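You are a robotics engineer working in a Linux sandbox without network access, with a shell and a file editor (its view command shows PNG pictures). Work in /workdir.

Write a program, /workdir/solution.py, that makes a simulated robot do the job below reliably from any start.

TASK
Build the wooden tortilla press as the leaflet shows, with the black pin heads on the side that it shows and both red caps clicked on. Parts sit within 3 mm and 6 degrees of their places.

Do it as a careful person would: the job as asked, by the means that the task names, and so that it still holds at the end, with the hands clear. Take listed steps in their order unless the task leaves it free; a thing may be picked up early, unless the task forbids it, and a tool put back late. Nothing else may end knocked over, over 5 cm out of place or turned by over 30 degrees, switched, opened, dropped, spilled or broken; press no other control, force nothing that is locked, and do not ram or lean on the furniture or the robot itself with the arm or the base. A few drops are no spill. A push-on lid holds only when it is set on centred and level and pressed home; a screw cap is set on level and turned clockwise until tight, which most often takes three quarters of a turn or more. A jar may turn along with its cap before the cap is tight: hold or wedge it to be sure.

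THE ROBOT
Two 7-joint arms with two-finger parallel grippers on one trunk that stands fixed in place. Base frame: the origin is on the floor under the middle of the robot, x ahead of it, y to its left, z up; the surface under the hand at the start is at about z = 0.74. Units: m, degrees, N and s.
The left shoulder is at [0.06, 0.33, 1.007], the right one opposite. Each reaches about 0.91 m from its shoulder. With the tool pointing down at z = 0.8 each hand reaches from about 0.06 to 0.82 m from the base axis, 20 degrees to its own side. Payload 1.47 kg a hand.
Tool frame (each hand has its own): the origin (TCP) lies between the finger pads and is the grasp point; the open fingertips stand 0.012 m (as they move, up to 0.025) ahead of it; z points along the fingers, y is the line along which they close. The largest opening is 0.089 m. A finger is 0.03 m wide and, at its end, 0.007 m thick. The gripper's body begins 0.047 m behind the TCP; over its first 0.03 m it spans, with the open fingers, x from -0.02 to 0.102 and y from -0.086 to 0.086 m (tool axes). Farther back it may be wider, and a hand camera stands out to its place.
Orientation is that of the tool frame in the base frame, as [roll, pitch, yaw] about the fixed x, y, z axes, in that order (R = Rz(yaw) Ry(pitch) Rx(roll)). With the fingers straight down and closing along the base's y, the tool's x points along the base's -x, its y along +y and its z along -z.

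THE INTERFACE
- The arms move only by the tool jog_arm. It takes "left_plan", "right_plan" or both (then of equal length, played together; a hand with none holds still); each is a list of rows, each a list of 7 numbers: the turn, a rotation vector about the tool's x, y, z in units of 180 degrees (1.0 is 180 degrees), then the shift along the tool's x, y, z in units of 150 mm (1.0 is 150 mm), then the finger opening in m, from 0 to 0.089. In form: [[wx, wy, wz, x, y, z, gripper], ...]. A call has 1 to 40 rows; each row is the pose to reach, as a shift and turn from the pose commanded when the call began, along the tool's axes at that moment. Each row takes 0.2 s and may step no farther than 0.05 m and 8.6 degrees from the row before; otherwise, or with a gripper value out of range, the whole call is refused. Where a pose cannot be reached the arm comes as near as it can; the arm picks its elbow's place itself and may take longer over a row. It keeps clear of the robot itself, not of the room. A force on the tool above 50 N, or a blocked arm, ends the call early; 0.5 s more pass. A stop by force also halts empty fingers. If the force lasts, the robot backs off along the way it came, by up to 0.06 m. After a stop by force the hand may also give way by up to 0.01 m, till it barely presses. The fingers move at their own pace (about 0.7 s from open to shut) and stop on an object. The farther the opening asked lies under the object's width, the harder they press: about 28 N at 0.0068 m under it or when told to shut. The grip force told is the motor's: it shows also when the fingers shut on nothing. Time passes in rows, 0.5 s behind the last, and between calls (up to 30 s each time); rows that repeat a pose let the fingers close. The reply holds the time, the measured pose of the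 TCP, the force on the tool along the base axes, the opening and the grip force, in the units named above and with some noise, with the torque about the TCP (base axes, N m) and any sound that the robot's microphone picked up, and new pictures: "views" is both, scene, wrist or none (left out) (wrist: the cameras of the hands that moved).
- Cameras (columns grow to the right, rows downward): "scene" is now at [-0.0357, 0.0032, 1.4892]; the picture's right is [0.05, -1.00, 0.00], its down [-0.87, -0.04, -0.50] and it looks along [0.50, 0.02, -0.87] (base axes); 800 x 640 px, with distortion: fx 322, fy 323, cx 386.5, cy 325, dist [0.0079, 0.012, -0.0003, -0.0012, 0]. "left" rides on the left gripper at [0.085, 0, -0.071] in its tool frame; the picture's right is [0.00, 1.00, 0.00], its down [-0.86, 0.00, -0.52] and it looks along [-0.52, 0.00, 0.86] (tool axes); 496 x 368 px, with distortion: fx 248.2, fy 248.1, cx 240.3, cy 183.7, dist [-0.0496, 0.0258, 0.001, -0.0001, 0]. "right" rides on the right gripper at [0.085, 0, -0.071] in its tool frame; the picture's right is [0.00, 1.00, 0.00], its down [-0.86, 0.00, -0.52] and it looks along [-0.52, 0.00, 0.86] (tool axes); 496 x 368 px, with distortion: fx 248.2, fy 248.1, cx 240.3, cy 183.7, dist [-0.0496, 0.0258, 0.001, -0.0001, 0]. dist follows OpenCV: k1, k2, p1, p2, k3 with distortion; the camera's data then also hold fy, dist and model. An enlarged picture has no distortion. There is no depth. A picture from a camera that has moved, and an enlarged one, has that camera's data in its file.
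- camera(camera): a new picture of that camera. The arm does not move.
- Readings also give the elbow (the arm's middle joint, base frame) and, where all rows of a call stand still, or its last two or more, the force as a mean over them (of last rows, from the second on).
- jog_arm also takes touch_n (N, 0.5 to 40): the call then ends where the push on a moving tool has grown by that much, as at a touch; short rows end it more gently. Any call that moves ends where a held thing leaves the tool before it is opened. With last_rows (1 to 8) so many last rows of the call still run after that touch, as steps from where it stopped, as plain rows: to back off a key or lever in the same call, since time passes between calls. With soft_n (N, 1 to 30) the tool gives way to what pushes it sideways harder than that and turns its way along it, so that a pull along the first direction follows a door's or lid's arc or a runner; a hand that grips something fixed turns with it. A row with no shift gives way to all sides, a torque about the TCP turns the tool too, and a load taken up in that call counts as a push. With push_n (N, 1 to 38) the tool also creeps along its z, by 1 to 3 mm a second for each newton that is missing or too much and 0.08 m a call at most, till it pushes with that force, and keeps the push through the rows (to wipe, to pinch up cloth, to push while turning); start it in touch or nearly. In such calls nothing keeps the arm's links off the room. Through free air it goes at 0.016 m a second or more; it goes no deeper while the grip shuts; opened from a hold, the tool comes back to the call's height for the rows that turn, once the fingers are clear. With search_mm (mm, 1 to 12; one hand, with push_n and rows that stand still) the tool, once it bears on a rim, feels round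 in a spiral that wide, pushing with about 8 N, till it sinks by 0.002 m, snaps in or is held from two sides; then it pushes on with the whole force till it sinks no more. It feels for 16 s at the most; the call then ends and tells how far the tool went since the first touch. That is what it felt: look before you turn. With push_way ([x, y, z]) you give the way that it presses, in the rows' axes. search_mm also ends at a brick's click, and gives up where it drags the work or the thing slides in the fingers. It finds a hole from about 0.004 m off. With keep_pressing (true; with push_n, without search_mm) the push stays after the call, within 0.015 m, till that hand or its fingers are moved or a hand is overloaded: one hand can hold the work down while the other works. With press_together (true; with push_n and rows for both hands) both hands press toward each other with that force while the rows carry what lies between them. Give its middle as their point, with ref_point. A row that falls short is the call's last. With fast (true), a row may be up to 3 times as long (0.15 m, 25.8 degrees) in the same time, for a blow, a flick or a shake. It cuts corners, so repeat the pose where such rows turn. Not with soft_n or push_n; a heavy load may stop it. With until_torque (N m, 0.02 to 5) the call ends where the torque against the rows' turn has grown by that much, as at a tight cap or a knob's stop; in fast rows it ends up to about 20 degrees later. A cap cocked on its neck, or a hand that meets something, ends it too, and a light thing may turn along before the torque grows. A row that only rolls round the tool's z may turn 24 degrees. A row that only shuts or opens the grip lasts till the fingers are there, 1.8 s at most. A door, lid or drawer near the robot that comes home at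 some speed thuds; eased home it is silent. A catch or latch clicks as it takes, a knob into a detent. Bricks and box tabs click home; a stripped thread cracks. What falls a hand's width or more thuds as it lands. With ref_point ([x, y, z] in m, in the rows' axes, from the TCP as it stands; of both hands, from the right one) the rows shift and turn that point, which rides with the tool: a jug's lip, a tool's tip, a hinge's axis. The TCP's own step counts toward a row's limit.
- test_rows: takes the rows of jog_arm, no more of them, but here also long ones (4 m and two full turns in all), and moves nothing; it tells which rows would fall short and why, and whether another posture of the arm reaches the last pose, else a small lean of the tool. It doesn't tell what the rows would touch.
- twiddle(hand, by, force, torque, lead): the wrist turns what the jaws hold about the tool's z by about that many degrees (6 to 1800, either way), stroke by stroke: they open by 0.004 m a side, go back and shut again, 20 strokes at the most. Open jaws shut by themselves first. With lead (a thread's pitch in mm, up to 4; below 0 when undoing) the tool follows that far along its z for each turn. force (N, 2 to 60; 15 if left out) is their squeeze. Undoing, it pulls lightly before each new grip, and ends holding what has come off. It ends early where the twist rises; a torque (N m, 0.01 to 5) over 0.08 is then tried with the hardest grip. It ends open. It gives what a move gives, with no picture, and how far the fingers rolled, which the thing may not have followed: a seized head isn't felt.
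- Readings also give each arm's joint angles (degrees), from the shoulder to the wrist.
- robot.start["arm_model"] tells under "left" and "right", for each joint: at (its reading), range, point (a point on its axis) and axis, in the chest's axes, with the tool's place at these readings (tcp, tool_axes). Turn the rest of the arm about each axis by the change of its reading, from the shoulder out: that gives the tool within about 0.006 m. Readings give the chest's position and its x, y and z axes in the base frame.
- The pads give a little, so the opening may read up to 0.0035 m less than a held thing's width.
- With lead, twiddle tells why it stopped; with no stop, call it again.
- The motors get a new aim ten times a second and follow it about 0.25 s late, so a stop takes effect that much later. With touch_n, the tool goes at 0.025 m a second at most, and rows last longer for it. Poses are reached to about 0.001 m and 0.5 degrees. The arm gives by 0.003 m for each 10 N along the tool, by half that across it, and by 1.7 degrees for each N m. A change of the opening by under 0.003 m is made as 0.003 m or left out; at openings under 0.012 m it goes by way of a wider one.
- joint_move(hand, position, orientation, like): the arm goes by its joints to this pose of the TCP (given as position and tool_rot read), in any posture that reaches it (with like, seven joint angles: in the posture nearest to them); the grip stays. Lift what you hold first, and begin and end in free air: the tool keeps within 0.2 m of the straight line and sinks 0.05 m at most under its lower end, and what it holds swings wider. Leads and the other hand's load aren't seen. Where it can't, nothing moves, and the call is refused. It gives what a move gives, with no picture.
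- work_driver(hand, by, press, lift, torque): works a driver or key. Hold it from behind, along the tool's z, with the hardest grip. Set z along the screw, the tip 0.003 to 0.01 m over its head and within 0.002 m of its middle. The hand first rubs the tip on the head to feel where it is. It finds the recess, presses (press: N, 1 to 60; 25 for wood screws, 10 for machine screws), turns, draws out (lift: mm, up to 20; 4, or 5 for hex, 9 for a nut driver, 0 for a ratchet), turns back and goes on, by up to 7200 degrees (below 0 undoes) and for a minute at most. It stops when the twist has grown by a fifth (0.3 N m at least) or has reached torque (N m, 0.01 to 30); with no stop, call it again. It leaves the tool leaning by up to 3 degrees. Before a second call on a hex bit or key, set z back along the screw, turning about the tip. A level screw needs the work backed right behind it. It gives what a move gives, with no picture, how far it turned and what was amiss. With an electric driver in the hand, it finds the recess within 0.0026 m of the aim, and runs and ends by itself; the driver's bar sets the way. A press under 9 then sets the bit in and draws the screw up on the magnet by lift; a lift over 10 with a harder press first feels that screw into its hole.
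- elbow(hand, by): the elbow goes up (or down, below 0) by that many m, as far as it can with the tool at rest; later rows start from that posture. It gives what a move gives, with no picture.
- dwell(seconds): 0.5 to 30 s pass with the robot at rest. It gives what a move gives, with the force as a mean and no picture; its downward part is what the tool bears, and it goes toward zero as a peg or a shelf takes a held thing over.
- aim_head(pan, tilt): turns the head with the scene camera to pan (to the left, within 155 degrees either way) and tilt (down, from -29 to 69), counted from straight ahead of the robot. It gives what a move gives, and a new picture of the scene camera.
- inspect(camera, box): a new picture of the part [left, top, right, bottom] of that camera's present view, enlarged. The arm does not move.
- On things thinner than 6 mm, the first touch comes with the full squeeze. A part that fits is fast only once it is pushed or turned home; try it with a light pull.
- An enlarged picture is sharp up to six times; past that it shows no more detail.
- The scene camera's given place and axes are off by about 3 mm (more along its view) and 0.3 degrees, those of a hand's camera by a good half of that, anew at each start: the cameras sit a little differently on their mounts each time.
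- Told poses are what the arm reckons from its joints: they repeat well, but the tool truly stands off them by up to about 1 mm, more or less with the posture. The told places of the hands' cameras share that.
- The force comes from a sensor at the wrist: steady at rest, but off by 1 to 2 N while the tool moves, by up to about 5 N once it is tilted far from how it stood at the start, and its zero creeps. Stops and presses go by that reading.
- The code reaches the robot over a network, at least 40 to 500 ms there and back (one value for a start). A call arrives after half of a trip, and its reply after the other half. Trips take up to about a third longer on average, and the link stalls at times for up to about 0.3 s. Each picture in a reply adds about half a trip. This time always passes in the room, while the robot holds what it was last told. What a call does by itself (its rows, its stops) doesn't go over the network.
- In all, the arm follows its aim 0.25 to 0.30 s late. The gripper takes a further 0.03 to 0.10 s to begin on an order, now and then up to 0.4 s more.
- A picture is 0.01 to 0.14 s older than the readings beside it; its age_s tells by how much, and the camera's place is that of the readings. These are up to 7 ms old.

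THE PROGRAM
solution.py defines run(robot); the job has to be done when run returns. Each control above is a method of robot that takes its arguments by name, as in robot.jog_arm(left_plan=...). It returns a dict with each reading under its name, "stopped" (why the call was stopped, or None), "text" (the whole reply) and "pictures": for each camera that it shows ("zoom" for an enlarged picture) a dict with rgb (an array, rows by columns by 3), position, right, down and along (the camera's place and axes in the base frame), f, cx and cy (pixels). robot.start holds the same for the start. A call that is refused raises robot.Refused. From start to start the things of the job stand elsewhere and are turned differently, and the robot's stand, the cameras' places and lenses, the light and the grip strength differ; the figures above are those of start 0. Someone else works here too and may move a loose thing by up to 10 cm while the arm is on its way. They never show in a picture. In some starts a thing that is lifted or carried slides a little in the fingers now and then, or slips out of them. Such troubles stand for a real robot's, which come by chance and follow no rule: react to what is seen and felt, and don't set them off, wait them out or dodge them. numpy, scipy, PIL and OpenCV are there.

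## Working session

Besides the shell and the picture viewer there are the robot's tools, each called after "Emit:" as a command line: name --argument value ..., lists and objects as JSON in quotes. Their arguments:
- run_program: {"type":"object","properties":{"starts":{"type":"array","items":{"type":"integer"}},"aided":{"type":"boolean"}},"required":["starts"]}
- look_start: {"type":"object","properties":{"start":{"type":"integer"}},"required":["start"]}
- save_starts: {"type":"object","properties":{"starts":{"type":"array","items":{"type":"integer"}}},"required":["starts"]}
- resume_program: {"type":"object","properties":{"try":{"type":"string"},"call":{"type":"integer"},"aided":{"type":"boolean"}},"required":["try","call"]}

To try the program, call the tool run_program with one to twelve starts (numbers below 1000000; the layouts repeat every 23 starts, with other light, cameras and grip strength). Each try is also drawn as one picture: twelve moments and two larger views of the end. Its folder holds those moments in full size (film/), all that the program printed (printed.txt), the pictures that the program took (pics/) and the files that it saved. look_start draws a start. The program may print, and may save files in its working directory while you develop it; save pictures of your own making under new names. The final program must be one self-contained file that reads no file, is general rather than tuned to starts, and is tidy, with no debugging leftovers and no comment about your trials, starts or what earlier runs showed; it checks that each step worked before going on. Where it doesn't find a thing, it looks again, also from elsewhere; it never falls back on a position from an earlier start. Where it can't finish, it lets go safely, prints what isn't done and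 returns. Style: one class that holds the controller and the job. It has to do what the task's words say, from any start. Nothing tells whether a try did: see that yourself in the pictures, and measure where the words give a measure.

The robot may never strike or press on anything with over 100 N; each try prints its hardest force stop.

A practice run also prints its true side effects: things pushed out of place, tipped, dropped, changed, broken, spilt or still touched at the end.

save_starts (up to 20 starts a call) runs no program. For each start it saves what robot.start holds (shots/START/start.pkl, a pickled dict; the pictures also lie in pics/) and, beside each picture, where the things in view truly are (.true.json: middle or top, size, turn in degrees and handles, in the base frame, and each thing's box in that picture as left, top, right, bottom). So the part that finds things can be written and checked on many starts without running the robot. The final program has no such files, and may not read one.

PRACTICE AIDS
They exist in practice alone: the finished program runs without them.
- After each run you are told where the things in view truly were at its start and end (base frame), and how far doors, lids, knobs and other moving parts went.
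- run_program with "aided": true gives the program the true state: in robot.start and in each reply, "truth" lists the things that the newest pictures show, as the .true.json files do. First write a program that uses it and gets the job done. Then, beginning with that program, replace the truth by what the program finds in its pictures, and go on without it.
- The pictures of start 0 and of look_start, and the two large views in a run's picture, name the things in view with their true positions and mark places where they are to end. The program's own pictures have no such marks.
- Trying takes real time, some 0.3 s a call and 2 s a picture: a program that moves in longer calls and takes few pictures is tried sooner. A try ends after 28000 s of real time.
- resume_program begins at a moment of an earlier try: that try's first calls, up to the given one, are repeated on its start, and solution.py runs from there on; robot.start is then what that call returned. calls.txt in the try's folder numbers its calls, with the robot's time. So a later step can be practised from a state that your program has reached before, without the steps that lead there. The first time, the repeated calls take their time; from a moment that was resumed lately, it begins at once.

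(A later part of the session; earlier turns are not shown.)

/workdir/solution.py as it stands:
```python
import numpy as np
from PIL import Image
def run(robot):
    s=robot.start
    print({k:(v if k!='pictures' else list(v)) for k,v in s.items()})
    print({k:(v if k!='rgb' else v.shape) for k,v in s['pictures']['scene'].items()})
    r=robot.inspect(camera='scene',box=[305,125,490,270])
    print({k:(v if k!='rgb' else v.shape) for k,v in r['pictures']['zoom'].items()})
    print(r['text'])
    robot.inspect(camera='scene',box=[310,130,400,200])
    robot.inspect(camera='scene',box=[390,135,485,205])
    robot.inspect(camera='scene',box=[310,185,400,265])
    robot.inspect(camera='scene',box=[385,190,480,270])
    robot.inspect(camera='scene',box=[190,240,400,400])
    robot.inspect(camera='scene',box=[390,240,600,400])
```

```bash
cd /workdir; python -c "
from PIL import Image
import json,pickle
L=[12, 13, 14, 15, 16, 17, 18, 19, 20, 21, 22, 23, 24, 29, 33, 34]
for k in range(2):
  W=Image.new('RGB',(1800,1400))
  for i in range(6):
    im=Image.open(f'shots/{L[i+6*k]}/pics/000_scene.png').crop((100,90,700,440)).resize((900,525))
    W.paste(im.crop((0,29,900,496)),((i%2)*900,(i//2)*467))
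  W.save(f'pics/st{k+2}.png')
for i in L:
    t=json.load(open(f'shots/{i}/pics/000_scene.true.json'))
    print(i, '; '.join(f\"{x['name'].replace('press ','')[:7]} {x['centre'][0]},{x['centre'][1]} {x['yaw']:.0f}\"+(f\" T{x['tilt']} z{x['foot_top_z']}\" if x['tilt'] and 'pin' not in x['name'] else '') for x in t['things']))
for i in list(range(12))+L:
    s=pickle.load(open(f'shots/{i}/start.pkl','rb'))
    c=s['pictures']['scene']
    print(i,s['left_position'],s['right_position'],s['chest position'],s['head pan, tilt'],c['position'],c['f'],s['pictures']['left']['f'])
"
```

```text
12 board 0.664,-0.007 -72; short h 0.502,-0.237 -19; short h 0.449,-0.205 -64; tall le 0.728,-0.262 -175; tall le 0.755,-0.318 45; painted 0.698,0.239 -75; lever 0.579,0.461 -85; steel p 0.608,-0.278 177; steel p 0.668,-0.282 177; red end 0.469,0.053 43; red end 0.539,-0.314 83; pin res 0.639,-0.275 -94; parts b 0.63,-0.17 -90
13 board 0.7,0.123 96; short h 0.808,0.533 -46; short h 0.362,0.325 -23; tall le 0.497,0.288 119; tall le 0.726,0.441 -43; painted 0.678,-0.106 -88; lever 0.695,-0.381 -176; steel p 0.636,0.428 7; steel p 0.576,0.422 7; red end 0.83,0.321 -36; red end 0.734,0.366 144; leaflet 0.385,0.016 79; pin res 0.606,0.42 97; parts b 0.67,0.27 90
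14 board 0.41,-0.021 -91; short h 0.614,-0.363 50; short h 0.249,-0.197 -139; tall le 0.639,-0.162 -126; tall le 0.569,-0.02 -175; painted 0.432,0.188 -172; lever 0.533,0.447 112; steel p 0.449,-0.309 -180; steel p 0.509,-0.309 -180; red end 0.31,-0.319 114; red end 0.671,-0.238 -178; pin res 0.479,-0.305 -90; parts b 0.43,-0.17 -90; leaflet 0.741,0.11 -92
15 board 0.519,0.043 77; short h 0.667,-0.188 2; short h 0.526,-0.308 73; tall le 0.734,-0.157 -151; tall le 0.732,-0.009 -141; painted 0.601,0.266 -98; lever 0.574,0.428 -100; steel p 0.523,-0.224 -179; steel p 0.583,-0.222 -179; red end 0.549,-0.366 -128; red end 0.446,-0.18 -77; pin res 0.553,-0.218 -89; parts b 0.58,-0.12 -90
16 board 0.494,0.055 -92; short h 0.302,-0.294 129; short h 0.333,0.02 44; tall le 0.627,-0.108 -69; tall le 0.385,-0.199 133; painted 0.594,0.251 -85; lever 0.305,0.501 -1; steel p 0.565,-0.249 163; steel p 0.622,-0.267 163; red end 0.557,-0.371 158; red end 0.409,-0.371 165; parts b 0.48,-0.12 -90; pin res 0.595,-0.254 -107; leaflet 0.831,0.025 -92
17 board 0.42,0.1 -90; short h 0.344,0.251 8; short h 0.335,-0.263 152; tall le 0.409,-0.317 18; tall le 0.247,-0.045 92; painted 0.503,0.3 -82; lever 0.49,0.526 -121; steel p 0.56,-0.182 -177; steel p 0.62,-0.179 -177; red end 0.448,-0.01 -71; red end 0.322,-0.195 162; parts b 0.43,-0.07 -90; pin res 0.591,-0.176 -87; leaflet 0.756,0.145 -83
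18 board 0.567,-0.005 -103; short h 0.507,-0.458 -99; short h 0.468,-0.256 -146; tall le 0.356,-0.218 22; tall le 0.71,-0.187 -123; painted 0.547,0.229 75; lever 0.479,0.434 -103; steel p 0.621,-0.323 -176; steel p 0.681,-0.319 -176; red end 0.466,-0.342 25; red end 0.373,0.009 74; parts b 0.53,-0.17 -90; pin res 0.652,-0.317 -86
19 board 0.717,0.111 -79; short h 0.858,0.416 -66; short h 0.758,0.328 -24; tall le 0.714,0.396 -172; tall le 0.672,0.428 -21; painted 0.644,-0.104 97; lever 0.667,-0.387 -40; steel p 0.613,0.392 0; steel p 0.553,0.392 0; red end 0.849,0.326 67; red end 0.748,0.527 162; leaflet 0.395,0.099 85; pin res 0.582,0.388 90; parts b 0.67,0.27 90
20 board 0.56,-0.045 -88; short h 0.466,-0.164 -33; short h 0.736,-0.119 137; tall le 0.724,-0.345 32; tall le 0.4,-0.159 155; painted 0.665,0.148 -99; lever 0.457,0.345 4; steel p 0.516,-0.363 -143; steel p 0.564,-0.327 -143; red end 0.588,-0.448 -122; red end 0.785,-0.084 -60; pin res 0.538,-0.341 -54; parts b 0.58,-0.22 -90
21 board 0.501,0.079 -78; short h 0.333,-0.091 -89 T90 z[0.74, 0.774]; short h 0.458,-0.133 -95; tall le 0.498,-0.332 141; tall le 0.471,-0.19 -11; painted 0.502,0.309 84; lever 0.451,0.539 -32; steel p 0.549,-0.166 152; steel p 0.601,-0.195 152; red end 0.673,0.006 -157; red end 0.681,-0.124 -111; parts b 0.53,-0.07 -90; pin res 0.578,-0.177 -118
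22 board 0.68,0.05 90; short h 0.759,0.169 -68; short h 0.797,0.34 -24; tall le 0.757,0.292 0; tall le 0.595,-0.082 -95; painted 0.754,-0.163 -103; lever 0.586,-0.396 129; steel p 0.659,0.359 -23; steel p 0.603,0.382 -23; red end 0.699,0.159 -85; red end 0.736,0.509 159; leaflet 0.347,0.082 104; pin res 0.629,0.366 67; parts b 0.67,0.22 90
23 board 0.412,-0.004 -90; short h 0.27,-0.145 39; short h 0.228,0.043 -175; tall le 0.268,-0.379 -52; tall le 0.472,-0.12 -87; painted 0.467,0.209 91; lever 0.437,0.445 -43; steel p 0.535,-0.278 -173; steel p 0.594,-0.27 -173; red end 0.404,-0.234 -39; red end 0.458,-0.336 72; parts b 0.43,-0.17 -90; pin res 0.564,-0.27 -83; leaflet 0.723,0.018 -94
24 board 0.683,0.051 90; short h 0.83,0.381 152; short h 0.736,0.162 97; tall le 0.461,0.222 -144; tall le 0.436,0.335 -133; painted 0.621,-0.169 89; lever 0.621,-0.355 -121; steel p 0.678,0.338 -1; steel p 0.618,0.338 -1; red end 0.831,0.218 -54; red end 0.505,0.365 175; leaflet 0.38,-0.032 95; pin res 0.648,0.333 89; parts b 0.67,0.22 90
29 board 0.613,0.043 -94; short h 0.739,-0.194 54; short h 0.499,-0.071 72 T90 z[0.74, 0.774]; tall le 0.62,0.16 -81; tall le 0.693,-0.286 173; painted 0.578,0.27 -90; lever 0.558,0.464 122; steel p 0.531,-0.251 179; steel p 0.591,-0.252 179; red end 0.468,-0.199 96; red end 0.4,-0.018 24; pin res 0.562,-0.247 -91; parts b 0.58,-0.12 -90
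33 board 0.568,-0.063 -90; short h 0.735,-0.161 135; short h 0.545,-0.281 147; tall le 0.735,-0.099 145; tall le 0.491,-0.141 90 T90 z[0.768, 0.786]; painted 0.611,0.158 111; lever 0.619,0.411 -74; steel p 0.616,-0.403 -157; steel p 0.672,-0.379 -157; red end 0.506,-0.383 -65; red end 0.41,-0.139 -135; pin res 0.643,-0.387 -67; parts b 0.58,-0.221 -90
34 board 0.39,-0.033 -88; short h 0.57,-0.221 132 T90 z[0.74, 0.758]; short h 0.598,0.055 -122; tall le 0.415,-0.437 166; tall le 0.59,-0.128 157; painted 0.534,0.223 -119; lever 0.332,0.31 -13; steel p 0.54,-0.303 4; steel p 0.6,-0.298 -177; red end 0.341,-0.389 -113; red end 0.34,-0.237 -167; parts b 0.427,-0.165 -91; pin res 0.569,-0.295 -86; leaflet 0.783,0.036 -92
0 [0.4267, 0.1787, 1.0412] [0.4188, -0.1971, 1.0857] [0.0, -0.0001, 1.007] [2.8, 60.3] [-0.0357  0.0032  1.4892] 322.0 248.2
1 [0.4335, 0.3036, 1.0246] [0.4998, -0.0806, 1.0526] [-0.0001, -0.0001, 1.007] [-2.3, 50.3] [-0.0253 -0.0031  1.5017] 319.1 248.2
2 [0.3189, 0.6358, 1.0841] [0.4446, -0.1291, 1.0549] [-0.0002, -0.0001, 1.0069] [-6.7, 49.1] [-0.0247 -0.0091  1.5033] 303.3 248.2
3 [0.4414, 0.138, 1.0301] [0.4467, -0.2677, 1.0107] [0.0001, 0.0, 1.0071] [-2.5, 51.6] [-0.0265 -0.0033  1.5   ] 346.2 248.2
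4 [0.487, 0.2993, 1.0231] [0.442, -0.1372, 1.0645] [0.0001, 0.0, 1.0068] [-3.8, 50.0] [-0.0252 -0.005   1.5021] 300.7 248.2
5 [0.3059, 0.6462, 1.082] [0.5496, -0.3303, 0.966] [-0.0001, -0.0, 1.007] [-0.8, 48.7] [-2.3800e-02 -1.1000e-03  1.5039e+00] 296.9 248.2
6 [0.465, 0.2045, 1.0337] [0.4052, -0.2227, 1.0923] [-0.0001, -0.0, 1.0071] [14.0, 51.1] [-0.0283  0.0184  1.5007] 339.8 248.2
7 [0.4435, 0.1328, 1.0495] [0.4551, -0.2544, 1.0094] [0.0, -0.0001, 1.0071] [13.6, 57.8] [-0.0349  0.0163  1.4921] 394.0 248.2
8 [0.4438, 0.1314, 1.0046] [0.465, -0.3, 1.0063] [-0.0001, -0.0, 1.0069] [7.4, 56.5] [-0.0321  0.0091  1.4937] 392.8 248.2
9 [0.4565, 0.2764, 1.0173] [0.4585, -0.0625, 0.9891] [-0.0002, 0.0001, 1.0072] [-1.9, 51.6] [-0.0266 -0.0025  1.4999] 313.4 248.2
10 [0.3844, 0.0741, 1.0854] [0.4721, -0.3665, 1.045] [0.0002, 0.0, 1.0071] [-0.2, 50.7] [-2.5600e-02 -2.0000e-04  1.5012e+00] 364.4 248.2
11 [0.4418, 0.1363, 1.0459] [0.4197, -0.1973, 1.0878] [0.0, 0.0001, 1.007] [-2.6, 57.0] [-0.0321 -0.0032  1.4932] 329.5 248.2
12 [0.4363, 0.1547, 1.0328] [0.5228, -0.375, 1.0026] [-0.0, -0.0002, 1.0069] [7.0, 51.5] [-0.027   0.0093  1.5002] 389.0 248.2
13 [0.4451, 0.4497, 1.032] [0.5327, -0.0492, 1.0424] [0.0001, 0.0001, 1.007] [4.5, 51.6] [-0.0267  0.0059  1.5   ] 422.6 248.2
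14 [0.45, 0.1082, 1.0213] [0.5471, -0.302, 0.9987] [0.0001, 0.0001, 1.007] [8.0, 55.9] [-0.0315  0.0099  1.4945] 353.6 248.2
15 [0.4348, 0.1586, 1.0714] [0.4142, -0.2067, 1.0457] [-0.0001, 0.0001, 1.0069] [5.5, 51.9] [-0.0272  0.0072  1.4995] 334.1 248.2
16 [0.4405, 0.1411, 1.0235] [0.4139, -0.2071, 1.0488] [-0.0001, 0.0001, 1.007] [13.7, 56.8] [-0.0337  0.0166  1.4934] 379.8 248.2
17 [0.4379, 0.1495, 1.0504] [0.4381, -0.1484, 1.0504] [0.0, 0.0001, 1.0071] [10.8, 58.4] [-0.0347  0.0129  1.4915] 343.5 248.2
18 [0.3712, 0.1255, 1.0742] [0.417, -0.2007, 1.0123] [-0.0, 0.0001, 1.007] [2.2, 53.0] [-0.0279  0.0028  1.4982] 405.7 248.2
19 [0.4636, 0.3632, 1.0177] [0.4551, -0.0848, 1.0066] [0.0002, -0.0, 1.007] [1.6, 47.8] [-0.0231  0.0021  1.5051] 300.9 248.2
20 [0.3768, 0.1053, 1.0699] [0.5416, -0.3325, 0.9969] [-0.0, 0.0001, 1.0071] [-1.1, 50.6] [-2.5600e-02 -1.5000e-03  1.5012e+00] 308.2 248.2
21 [0.4365, 0.1541, 0.9906] [0.4224, -0.1887, 1.0801] [-0.0, 0.0002, 1.0068] [10.8, 56.2] [-0.0324  0.0133  1.4942] 345.7 248.2
22 [0.3873, 0.2534, 1.0903] [0.6656, -0.3298, 0.9184] [0.0001, 0.0, 1.0071] [0.7, 48.7] [-2.3800e-02  9.0000e-04  1.5038e+00] 328.2 248.2
23 [0.4807, 0.105, 1.0426] [0.4174, -0.1999, 1.0211] [-0.0001, 0.0002, 1.0071] [5.0, 60.3] [-0.0359  0.0058  1.4893] 422.6 248.2
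24 [0.4136, 0.3374, 1.0233] [0.5161, -0.0817, 0.989] [-0.0001, 0.0001, 1.0071] [1.4, 45.8] [-0.0213  0.0019  1.5079] 423.8 248.2
29 [0.4766, 0.2389, 0.9912] [0.4034, -0.2264, 1.0344] [-0.0001, -0.0003, 1.007] [8.5, 53.2] [-0.0289  0.011   1.4979] 391.0 248.2
33 [0.45, 0.1087, 0.9988] [0.5515, -0.3431, 1.0335] [0.0001, 0.0002, 1.0069] [2.6, 51.4] [-0.0263  0.0035  1.5003] 412.3 248.2
34 [0.4355, 0.1566, 1.0144] [0.4165, -0.2019, 1.0376] [-0.0, -0.0, 1.007] [-0.1, 57.6] [-0.0327 -0.      1.4924] 403.8 248.2
```

View /workdir/pics/st2.png

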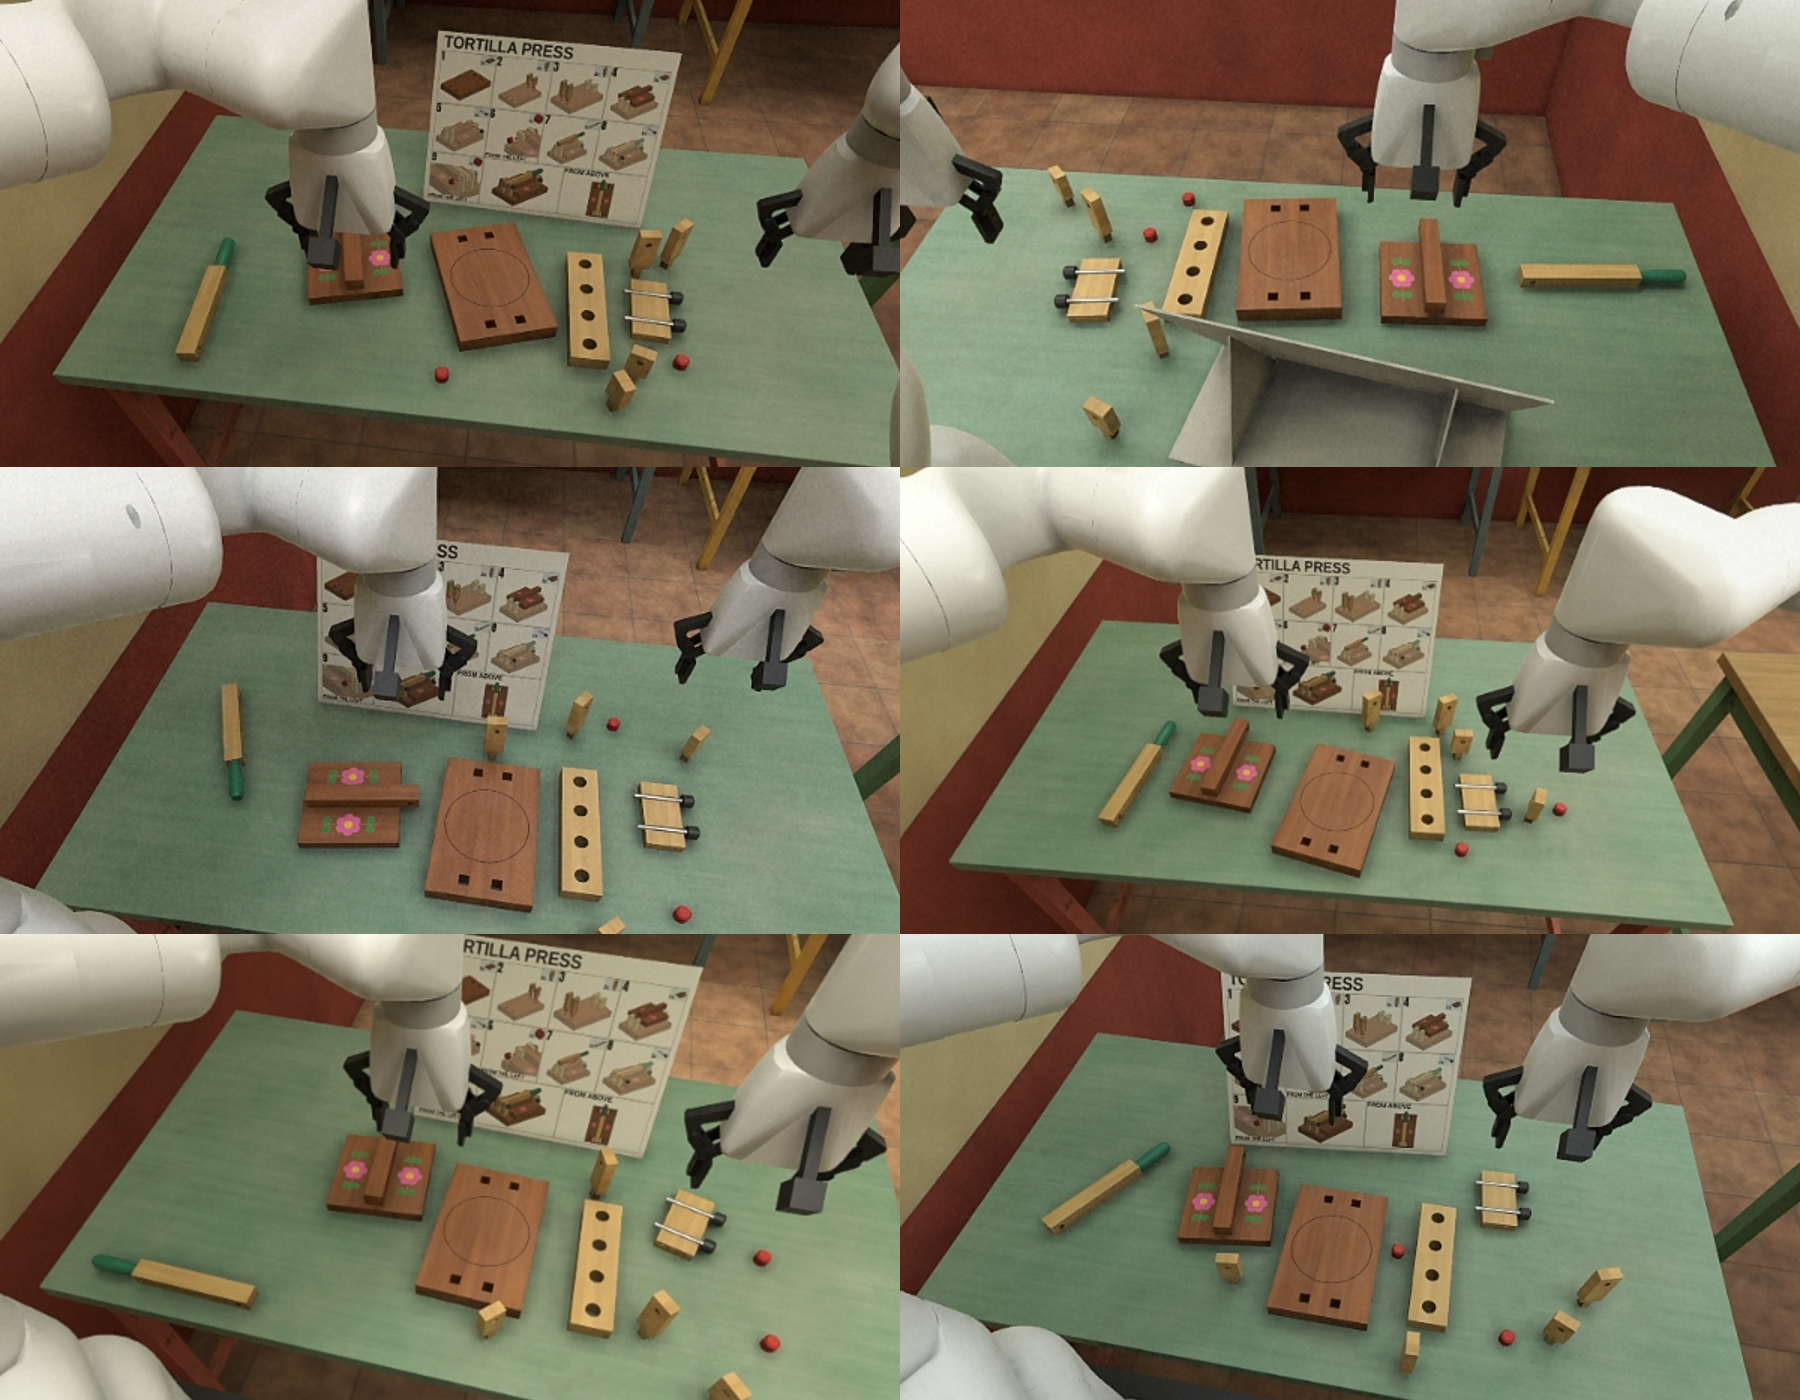

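View /workdir/pics/st3.png

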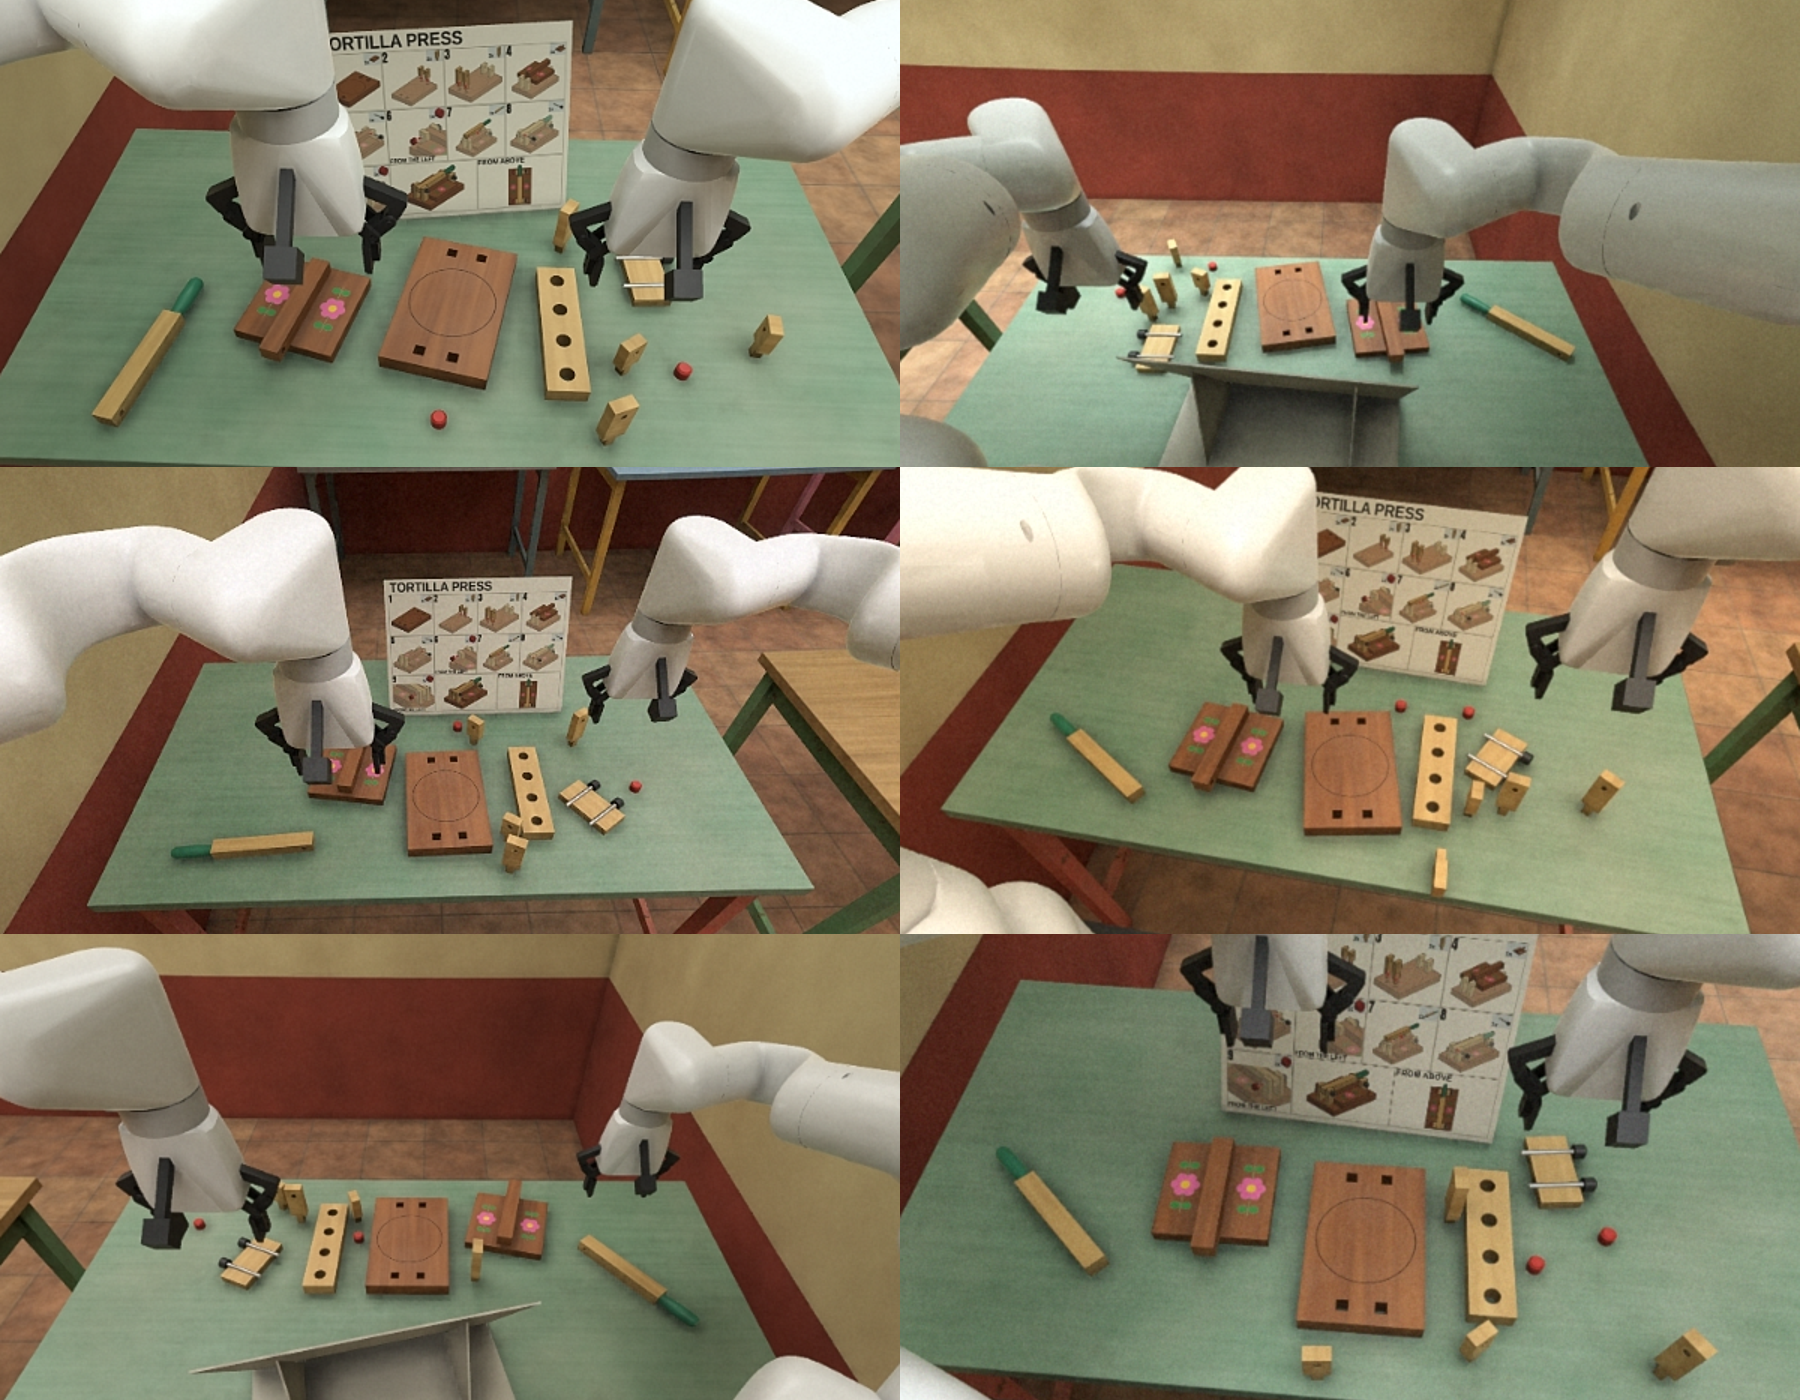

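```bash
mkdir -p /workdir/dev; cd /workdir/dev; cat > base.py <<'E'
import numpy as np, cv2, time, pickle
from scipy.spatial.transform import Rotation as Rot
np.set_printoptions(precision=4,suppress=True,linewidth=160)
def pose(p=(0,0,0),R=None):
    T=np.eye(4); T[:3,3]=p
    if R is not None: T[:3,:3]=R
    return T
def rot(axis,deg):
    a=np.eye(3)['xyz'.index(axis)] if isinstance(axis,str) else np.array(axis)/np.linalg.norm(axis)
    return Rot.from_rotvec(a*np.radians(deg)).as_matrix()
inv=np.linalg.inv
DOWN=np.diag([-1.,1,-1])
CAM=pose([0.085,0,-0.071],np.array([[0,1,0],[-0.8563,0,-0.5165],[-0.5165,0,0.8563]]).T)
class B:
    def __init__(s,robot):
        s.r=robot; s.last=robot.start; s.grip={h:min(0.089,s.last[h+'_width']) for h in('left','right')}
    def T(s,h): return pose(s.last[h+'_position'],Rot.from_euler('xyz',s.last[h+'_tool_rot'],degrees=True).as_matrix())
    def rows(s,h,T,step=0.04,ang=8.0,n=1):
        D=inv(s.T(h))@T; w=Rot.from_matrix(D[:3,:3]).as_rotvec(); d=D[:3,3]
        n=int(max(n,np.ceil(np.linalg.norm(d)/step),np.ceil(np.degrees(np.linalg.norm(w))/ang)))
        return [[*map(float,w*k/n/np.pi),*map(float,d*k/n/0.15),s.grip[h]] for k in range(1,n+1)]
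    def move(s,h,T,step=0.04,fix=False,**kw):
        while True:
            R=s.rows(h,T,step)
            s.last=s.r.jog_arm(**{h+'_plan':R[:40]},**kw)
            if len(R)<=40 or s.last['stopped']: break
        if fix and not s.last['stopped']: return s.move(h,T,step,**kw)
        s.rep(h,T); return s.last
    def rep(s,h,T=None):
        L=s.last; e=''
        if T is not None:
            D=inv(T)@s.T(h); e=f"err {(s.T(h)-T)[:3,3]*1000} {np.degrees(Rot.from_matrix(D[:3,:3]).magnitude()):.2f}"
        extra=[l for l in L['text'].split('\n') if not l.startswith(('left_','right_','chest','head','time'))]
        print(f"t{L['time']:.1f} {h[0]} p{L[h+'_position']} {e} F{L[h+'_wrist_force']} M{L[h+'_ft_torque']} w{L[h+'_width']} g{L[h+'_grasp_force']} q{L[h+'_joint angles']}",L['stopped'] or '',extra or '')
    def jaw(s,h,w):
        s.grip[h]=w; s.last=s.r.jog_arm(**{h+'_plan':[[0,0,0,0,0,0,w]]}); s.rep(h)
    def view(s,p,dist,az,el):
        # tool pose whose camera looks at p from azimuth az (direction from p to camera), elevation el
        d=-np.array([np.cos(np.radians(az))*np.cos(np.radians(el)),np.sin(np.radians(az))*np.cos(np.radians(el)),np.sin(np.radians(el))])
        r=np.array([np.sin(np.radians(az)),-np.cos(np.radians(az)),0])
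        return pose(np.array(p)-dist*d,np.array([r,np.cross(d,r),d]).T)@inv(CAM)
    def px(s,h,p):
        q=(inv(s.T(h)@CAM)@np.append(p,1))[:3]; return np.array([240.3+248.2*q[0]/q[2],183.7+248.2*q[1]/q[2]]),q[2]
    def zoom(s,h,p,size):
        u,z=s.px(h,p); a=max(41,248*size/z/2); b=a*368/496
        u=np.clip(u,[a,b],[496-a,368-b])
        return s.r.inspect(camera=h,box=[int(u[0]-a),int(u[1]-b),int(u[0]+a),int(u[1]+b)])
    def truth(s,name,src=None):
        return [t for t in (src or s.r.start)['truth'] if t['name'].startswith(name)]
E
cat > e1.py <<'E'
def run(robot):
    b=B(robot)
    h='left'
    b.move(h,pose([0.35,0.35,1.05],DOWN))
    h='right'
    # board from straight above
    b.move(h,b.view([0.412,-0.004,0.768],0.26,180,89.9),fix=True); robot.camera(camera=h)
    b.zoom(h,[0.312,-0.004,0.768],0.1); b.zoom(h,[0.512,-0.004,0.768],0.1);b.zoom(h,[0.412,-0.004,0.768],0.36)
    b.move(h,b.view([0.312,-0.004,0.768],0.19,180,89.9),fix=True); b.zoom(h,[0.312,-0.004,0.768],0.08)
    # pins
    b.move(h,pose([0.5,-0.27,1.0],DOWN))
    b.move(h,b.view([0.535,-0.275,0.756],0.19,180,89.9),fix=True); b.zoom(h,[0.535,-0.275,0.756],0.12)
    # tall post at .268,-.379 yaw -52 : look at wide face
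    b.move(h,pose([0.4,-0.35,1.0],DOWN))
    p=[0.268,-0.379,0.789]
    b.move(h,b.view(p,0.24,128,35),fix=True); b.zoom(h,p,0.15);b.zoom(h,[p[0],p[1],0.752],0.06);b.zoom(h,[p[0],p[1],0.825],0.06)
    b.move(h,pose([0.35,-0.25,1.0],DOWN))
    p=[0.27,-0.145,0.776]
    b.move(h,b.view(p,0.24,219,35),fix=True); b.zoom(h,p,0.12)
    b.move(h,pose([0.35,-0.25,1.0],DOWN))
    p=[0.458,-0.336,0.749]
    b.move(h,b.view(p,0.2,180,40),fix=True); b.zoom(h,p,0.05); b.zoom(h,[0.535,-0.275,0.756],0.13)
    b.move(h,pose([0.35,-0.3,1.05],DOWN))
    h='left'
    p=[0.467,0.209,0.762]
    b.move(h,b.view(p,0.26,180,89.9),fix=True); b.zoom(h,p,0.3)
    b.move(h,b.view(p,0.26,90,35),fix=True); b.zoom(h,p,0.24); b.zoom(h,[0.385,0.224,0.772],0.06)
    b.move(h,pose([0.4,0.4,1.0],DOWN))
    p=[0.437,0.445,0.752]
    b.move(h,b.view(p,0.3,137,89.9),fix=True); b.zoom(h,p,0.3)
    b.move(h,b.view(p,0.3,137,35),fix=True); b.zoom(h,p,0.3); b.zoom(h,[0.347,0.371,0.752],0.06)
E
cat > mk <<'E'
#!/bin/bash
cd /workdir/dev; cat "$@" > ../solution.py
E
chmod +x mk; ./mk base.py e1.py
```

```text
(no output)
```

Emit:
run_program --starts '[0]'

```text
start 0: the program ran to its end; ended at 62 s after 45 calls; force stops 0; side effects: none; picture: runs/004_start0/film.png
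truly, at the start (base frame, m): press board middle [0.412, -0.004, 0.754], turned -90.0 degrees; short hinge post middle [0.27, -0.145, 0.776], turned 39.0 degrees; short hinge post middle [0.228, 0.043, 0.776], turned -175.0 degrees; tall lever post middle [0.268, -0.379, 0.789], turned -52.0 degrees; tall lever post middle [0.472, -0.12, 0.789], turned -87.0 degrees; painted press lid middle [0.467, 0.209, 0.762], turned 91.0 degrees; press lever middle [0.437, 0.445, 0.752], turned -43.0 degrees; steel pin middle [0.535, -0.278, 0.756], turned -173.0 degrees; steel pin middle [0.594, -0.27, 0.756], turned -173.0 degrees; red end cap middle [0.404, -0.234, 0.749], turned -39.0 degrees; red end cap middle [0.458, -0.336, 0.749], turned 72.0 degrees; parts block middle [0.43, -0.17, 0.753], turned -90.0 degrees; pin rest middle [0.564, -0.27, 0.748], turned -83.0 degrees; leaflet middle [0.723, 0.018, 0.873], turned -94.0 degrees
truly, at the end (base frame, m): press board middle [0.412, -0.004, 0.754], turned -90.0 degrees; short hinge post middle [0.27, -0.145, 0.776], turned 39.0 degrees; short hinge post middle [0.228, 0.043, 0.776], turned -175.0 degrees; tall lever post middle [0.268, -0.379, 0.789], turned -52.0 degrees; tall lever post middle [0.472, -0.12, 0.789], turned -87.0 degrees; painted press lid middle [0.467, 0.209, 0.762], turned 91.0 degrees; press lever middle [0.437, 0.445, 0.752], turned -43.0 degrees; steel pin middle [0.535, -0.278, 0.756], turned -173.0 degrees; steel pin middle [0.594, -0.27, 0.756], turned -173.0 degrees; red end cap middle [0.404, -0.234, 0.749], turned -39.0 degrees; red end cap middle [0.458, -0.336, 0.749], turned 72.0 degrees; parts block middle [0.43, -0.17, 0.753], turned -90.0 degrees; pin rest middle [0.564, -0.27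, 0.748], turned -83.0 degrees
0.02, -0.01] w0.0888 g0.0 q[84.4, -115.7, -41.1, 181.1, -56.2, 100.6, -133.2]  ['right hand out of reach, approached as far as the arm can: row 1 (row 1: joint 2, 4 at its end (1 is at the shoulder); short by 0.027 m and 6.0 degrees)', "right joints allow a turn about the tool's z of: [300.0, -40.0]"]
t35.4 r p[0.3502, -0.2489, 0.9998] err [ 0.2  1.1 -0.2] 0.22 F[0.1, 0.3, 0.0] M[-0.03, 0.0, 0.0] w0.0888 g0.1 q[96.6, -71.4, -49.3, 137.6, -47.0, 100.7, -114.7]  ["right joints allow a turn about the tool's z of: [360.0, -90.0]"]
t38.7 r p[0.4082, -0.3356, 0.8379] err [-0.0072  0.4    -0.0236] 0.43 F[-0.6, 0.5, 0.2] M[-0.06, -0.08, -0.02] w0.0888 g0.1 q[72.2, -90.0, -78.2, 160.6, -94.2, 82.2, -126.4]  ["right joints allow a turn about the tool's z of: [300.0, -40.0]"]
t41.9 r p[0.3502, -0.2997, 1.0504] err [0.2 0.3 0.4] 0.24 F[-0.2, 0.1, 0.2] M[0.0, -0.05, -0.02] w0.0888 g0.0 q[90.5, -71.1, -43.4, 130.9, -43.2, 108.0, -122.7]  ["right joints allow a turn about the tool's z of: [360.0, -90.0]"]
t45.4 l p[0.5023, 0.2089, 0.9186] err [-0.5421 -0.1     1.2347] 0.20 F[0.3, -0.5, 0.3] M[0.08, 0.0, -0.03] w0.0888 g0.1 q[29.0, 27.3, -21.6, 89.8, 13.6, 95.9, -175.3]  ["left joints allow a turn about the tool's z of: [0.0, -360.0]"]
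t50.1 l p[0.479, 0.2752, 0.8953] err [ 12.     -40.3027  14.6399] 38.58 F[0.4, -0.2, 0.3] M[0.04, 0.05, -0.01] w0.0888 g0.0 q[-54.6, 117.6, 128.0, 120.0, -86.2, 131.0, -175.1]  ['left hand out of reach, approached as far as the arm can: row 1 (row 1: joint 2, 7 at its end (1 is at the shoulder); short by 0.009 m and 8.0 degrees)', "left joints allow a turn about the tool's z of: [0.0, -350.0]"]
t54.0 l p[0.4007, 0.4004, 0.9996] err [ 0.7  0.4 -0.4] 0.55 F[0.5, -0.3, 0.0] M[0.05, 0.07, 0.0] w0.0888 g0.1 q[-82.2, 95.0, 132.8, 127.0, -64.7, 126.1, -128.7]  ["left joints allow a turn about the tool's z of: [50.0, -350.0]"]
t57.5 l p[0.4631, 0.4207, 0.9471] err [-0.0622  0.0966 -0.2652] 0.26 F[0.7, -0.4, 0.1] M[0.05, 0.07, 0.02] w0.0888 g0.2 q[-60.6, 84.6, 114.1, 104.0, -75.3, 142.5, -174.4]  ["left joints allow a turn about the tool's z of: [0.0, -360.0]"]
t60.8 l p[0.4245, 0.4566, 0.9314] err [ 89.3547 -83.3811  37.7969] 38.80 F[0.6, -0.3, 0.1] M[0.04, 0.07, 0.01] w0.0888 g0.1 q[-64.5, 113.6, 136.2, 121.1, -88.6, 155.5, -175.3]  ['left hand out of reach, approached as far as the arm can: row 1 (row 1: joint 7 at its end (1 is at the shoulder); short by 0.026 m and 8.0 degrees)', "left joints allow a turn about the tool's z of: [0.0, -350.0]"]
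```

```bash
cd /workdir; ls runs/002*/pics; cat runs/002*/printed.txt; head -20 runs/002*/calls.txt
```

```text
ls: cannot access 'runs/002*/pics': No such file or directory
cat: 'runs/002*/printed.txt': No such file or directory
head: cannot open 'runs/002*/calls.txt' for reading: No such file or directory
```

```bash
cd /workdir; cat runs/004*/printed.txt | cut -c1-260; head -5 runs/004*/calls.txt | cut -c1-200; cat > dev/mont.py <<'E'
import sys
from PIL import Image, ImageDraw
out,cols=sys.argv[1],int(sys.argv[2]); fs=sys.argv[3:]
sc=1.0
if fs[0].startswith('x'): sc=float(fs[0][1:]); fs=fs[1:]
ims=[Image.open(f).convert('RGB') for f in fs]
w,h=ims[0].size; w=int(w*sc);h=int(h*sc)
W=Image.new('RGB',(w*cols,h*((len(ims)+cols-1)//cols)))
for i,im in enumerate(ims):
    im=im.resize((w,h),Image.LANCZOS); ImageDraw.Draw(im).text((3,3),fs[i].split('/')[-1],fill=(255,255,0)); W.paste(im,((i%cols)*w,(i//cols)*h))
W.save(out)
E
ls runs/004*/pics/*.png; python dev/mont.py pics/m.png 4 x0.9 runs/004*/pics/*zoom.png
```

```text
t1.9 l p[0.3493, 0.3506, 1.0498] err [-0.7  0.6 -0.2] 0.10 F[0.1, 0.0, -0.1] M[0.0, 0.0, 0.0] w0.0888 g0.0 q[29.2, -41.8, -23.4, 135.5, -15.4, 84.0, -167.0]  ["left joints allow a turn about the tool's z of: [80.0, -360.0]"]
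t5.6 r p[0.4478, -0.0032, 0.9241] err [-0.0421  0.8     0.7347] 0.20 F[0.4, 0.2, 0.1] M[-0.02, 0.04, 0.01] w0.0888 g0.0 q[66.0, 40.9, -49.9, 79.8, 39.1, 103.7, -166.0]  ["right joints allow a turn about the tool's z of: [350.0, -10.0]"]
t10.6 r p[0.3483, -0.0041, 0.854] err [ 0.3357 -0.1     0.6346] 0.22 F[0.4, 0.2, -0.1] M[-0.03, 0.05, 0.02] w0.0888 g0.1 q[84.4, 31.0, -53.0, 108.6, 39.0, 85.4, -165.7]  ["right joints allow a turn about the tool's z of: [360.0, -10.0]"]
t13.9 r p[0.4999, -0.2691, 1.0008] err [-0.1  0.9  0.8] 0.24 F[0.1, -0.1, 0.1] M[0.0, 0.02, 0.0] w0.0888 g0.0 q[84.5, -19.5, -68.5, 117.3, -19.5, 71.1, -156.4]  ["right joints allow a turn about the tool's z of: [340.0, -50.0]"]
t17.1 r p[0.5705, -0.2747, 0.8414] err [-0.4643  0.3     0.0346] 0.20 F[0.6, -0.1, 0.0] M[-0.01, 0.06, 0.01] w0.0888 g0.0 q[152.1, -55.2, -127.0, 74.8, -30.5, 98.6, -154.5]  ["right joints allow a turn about the tool's z of: [340.0, -30.0]"]
t20.8 r p[0.4011, -0.3505, 1.0] err [ 1.1 -0.5  0. ] 0.14 F[0.1, -0.1, 0.0] M[0.01, 0.01, 0.0] w0.0888 g0.0 q[60.8, -45.1, -49.1, 134.3, -32.9, 80.8, -152.4]  ["right joints allow a turn about the tool's z of: [360.0, -60.0]"]
t25.5 r p[0.2114, -0.3084, 0.8967] err [-1.1168 -0.4152  0.5115] 0.38 F[-0.3, 0.1, 0.4] M[0.01, -0.03, 0.01] w0.0888 g0.1 q[45.6, -86.5, 2.3, 181.1, -21.3, 88.9, -81.6]  ["right joints allow a turn about the tool's z of: [0.0, -30.0]"]
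t29.6 r p[0.351, -0.2508, 1.0005] err [ 1.  -0.8  0.5] 0.49 F[0.4, 0.5, -0.2] M[-0.05, 0.02, -0.01] w0.0888 g0.0 q[62.8, -45.7, -36.5, 141.4, -25.5, 78.8, -139.2]  ["right joints allow a turn about the tool's z of: [360.0, -90.0]"]
t33.0 r p[0.2206, -0.2084, 0.9009] err [20.6361 -6.6859 17.7115] 6.42 F[-0.1, 0.1, 0.1] M[-0.02, -0.02, -0.01] w0.0888 g0.0 q[84.4, -115.7, -41.1, 181.1, -56.2, 100.6, -133.2]  ['right hand out of reach, approached as far as the arm can: row 1 (row 1: joint 2,
t35.4 r p[0.3502, -0.2489, 0.9998] err [ 0.2  1.1 -0.2] 0.22 F[0.1, 0.3, 0.0] M[-0.03, 0.0, 0.0] w0.0888 g0.1 q[96.6, -71.4, -49.3, 137.6, -47.0, 100.7, -114.7]  ["right joints allow a turn about the tool's z of: [360.0, -90.0]"]
t38.7 r p[0.4082, -0.3356, 0.8379] err [-0.0072  0.4    -0.0236] 0.43 F[-0.6, 0.5, 0.2] M[-0.06, -0.08, -0.02] w0.0888 g0.1 q[72.2, -90.0, -78.2, 160.6, -94.2, 82.2, -126.4]  ["right joints allow a turn about the tool's z of: [300.0, -40.0]"]
t41.9 r p[0.3502, -0.2997, 1.0504] err [0.2 0.3 0.4] 0.24 F[-0.2, 0.1, 0.2] M[0.0, -0.05, -0.02] w0.0888 g0.0 q[90.5, -71.1, -43.4, 130.9, -43.2, 108.0, -122.7]  ["right joints allow a turn about the tool's z of: [360.0, -90.0]"]
t45.4 l p[0.5023, 0.2089, 0.9186] err [-0.5421 -0.1     1.2347] 0.20 F[0.3, -0.5, 0.3] M[0.08, 0.0, -0.03] w0.0888 g0.1 q[29.0, 27.3, -21.6, 89.8, 13.6, 95.9, -175.3]  ["left joints allow a turn about the tool's z of: [0.0, -360.0]"]
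t50.1 l p[0.479, 0.2752, 0.8953] err [ 12.     -40.3027  14.6399] 38.58 F[0.4, -0.2, 0.3] M[0.04, 0.05, -0.01] w0.0888 g0.0 q[-54.6, 117.6, 128.0, 120.0, -86.2, 131.0, -175.1]  ['left hand out of reach, approached as far as the arm can: row 1 (row 1: joint 2, 
t54.0 l p[0.4007, 0.4004, 0.9996] err [ 0.7  0.4 -0.4] 0.55 F[0.5, -0.3, 0.0] M[0.05, 0.07, 0.0] w0.0888 g0.1 q[-82.2, 95.0, 132.8, 127.0, -64.7, 126.1, -128.7]  ["left joints allow a turn about the tool's z of: [50.0, -350.0]"]
t57.5 l p[0.4631, 0.4207, 0.9471] err [-0.0622  0.0966 -0.2652] 0.26 F[0.7, -0.4, 0.1] M[0.05, 0.07, 0.02] w0.0888 g0.2 q[-60.6, 84.6, 114.1, 104.0, -75.3, 142.5, -174.4]  ["left joints allow a turn about the tool's z of: [0.0, -360.0]"]
t60.8 l p[0.4245, 0.4566, 0.9314] err [ 89.3547 -83.3811  37.7969] 38.80 F[0.6, -0.3, 0.1] M[0.04, 0.07, 0.01] w0.0888 g0.1 q[-64.5, 113.6, 136.2, 121.1, -88.6, 155.5, -175.3]  ['left hand out of reach, approached as far as the arm can: row 1 (row 1: joint 7 a
1 1.9 s jog_arm
2 4.4 s jog_arm
3 5.6 s jog_arm
4 5.9 s camera
5 6.5 s inspect
runs/004_start0/pics/000_left.png
runs/004_start0/pics/000_right.png
runs/004_start0/pics/000_scene.png
runs/004_start0/pics/005_right.png
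runs/004_start0/pics/006_zoom.png
runs/004_start0/pics/007_zoom.png
runs/004_start0/pics/008_zoom.png
runs/004_start0/pics/012_zoom.png
runs/004_start0/pics/017_zoom.png
runs/004_start0/pics/022_zoom.png
runs/004_start0/pics/023_zoom.png
runs/004_start0/pics/024_zoom.png
runs/004_start0/pics/029_zoom.png
runs/004_start0/pics/034_zoom.png
runs/004_start0/pics/035_zoom.png
runs/004_start0/pics/040_zoom.png
runs/004_start0/pics/044_zoom.png
runs/004_start0/pics/045_zoom.png
runs/004_start0/pics/050_zoom.png
runs/004_start0/pics/054_zoom.png
runs/004_start0/pics/055_zoom.png
```

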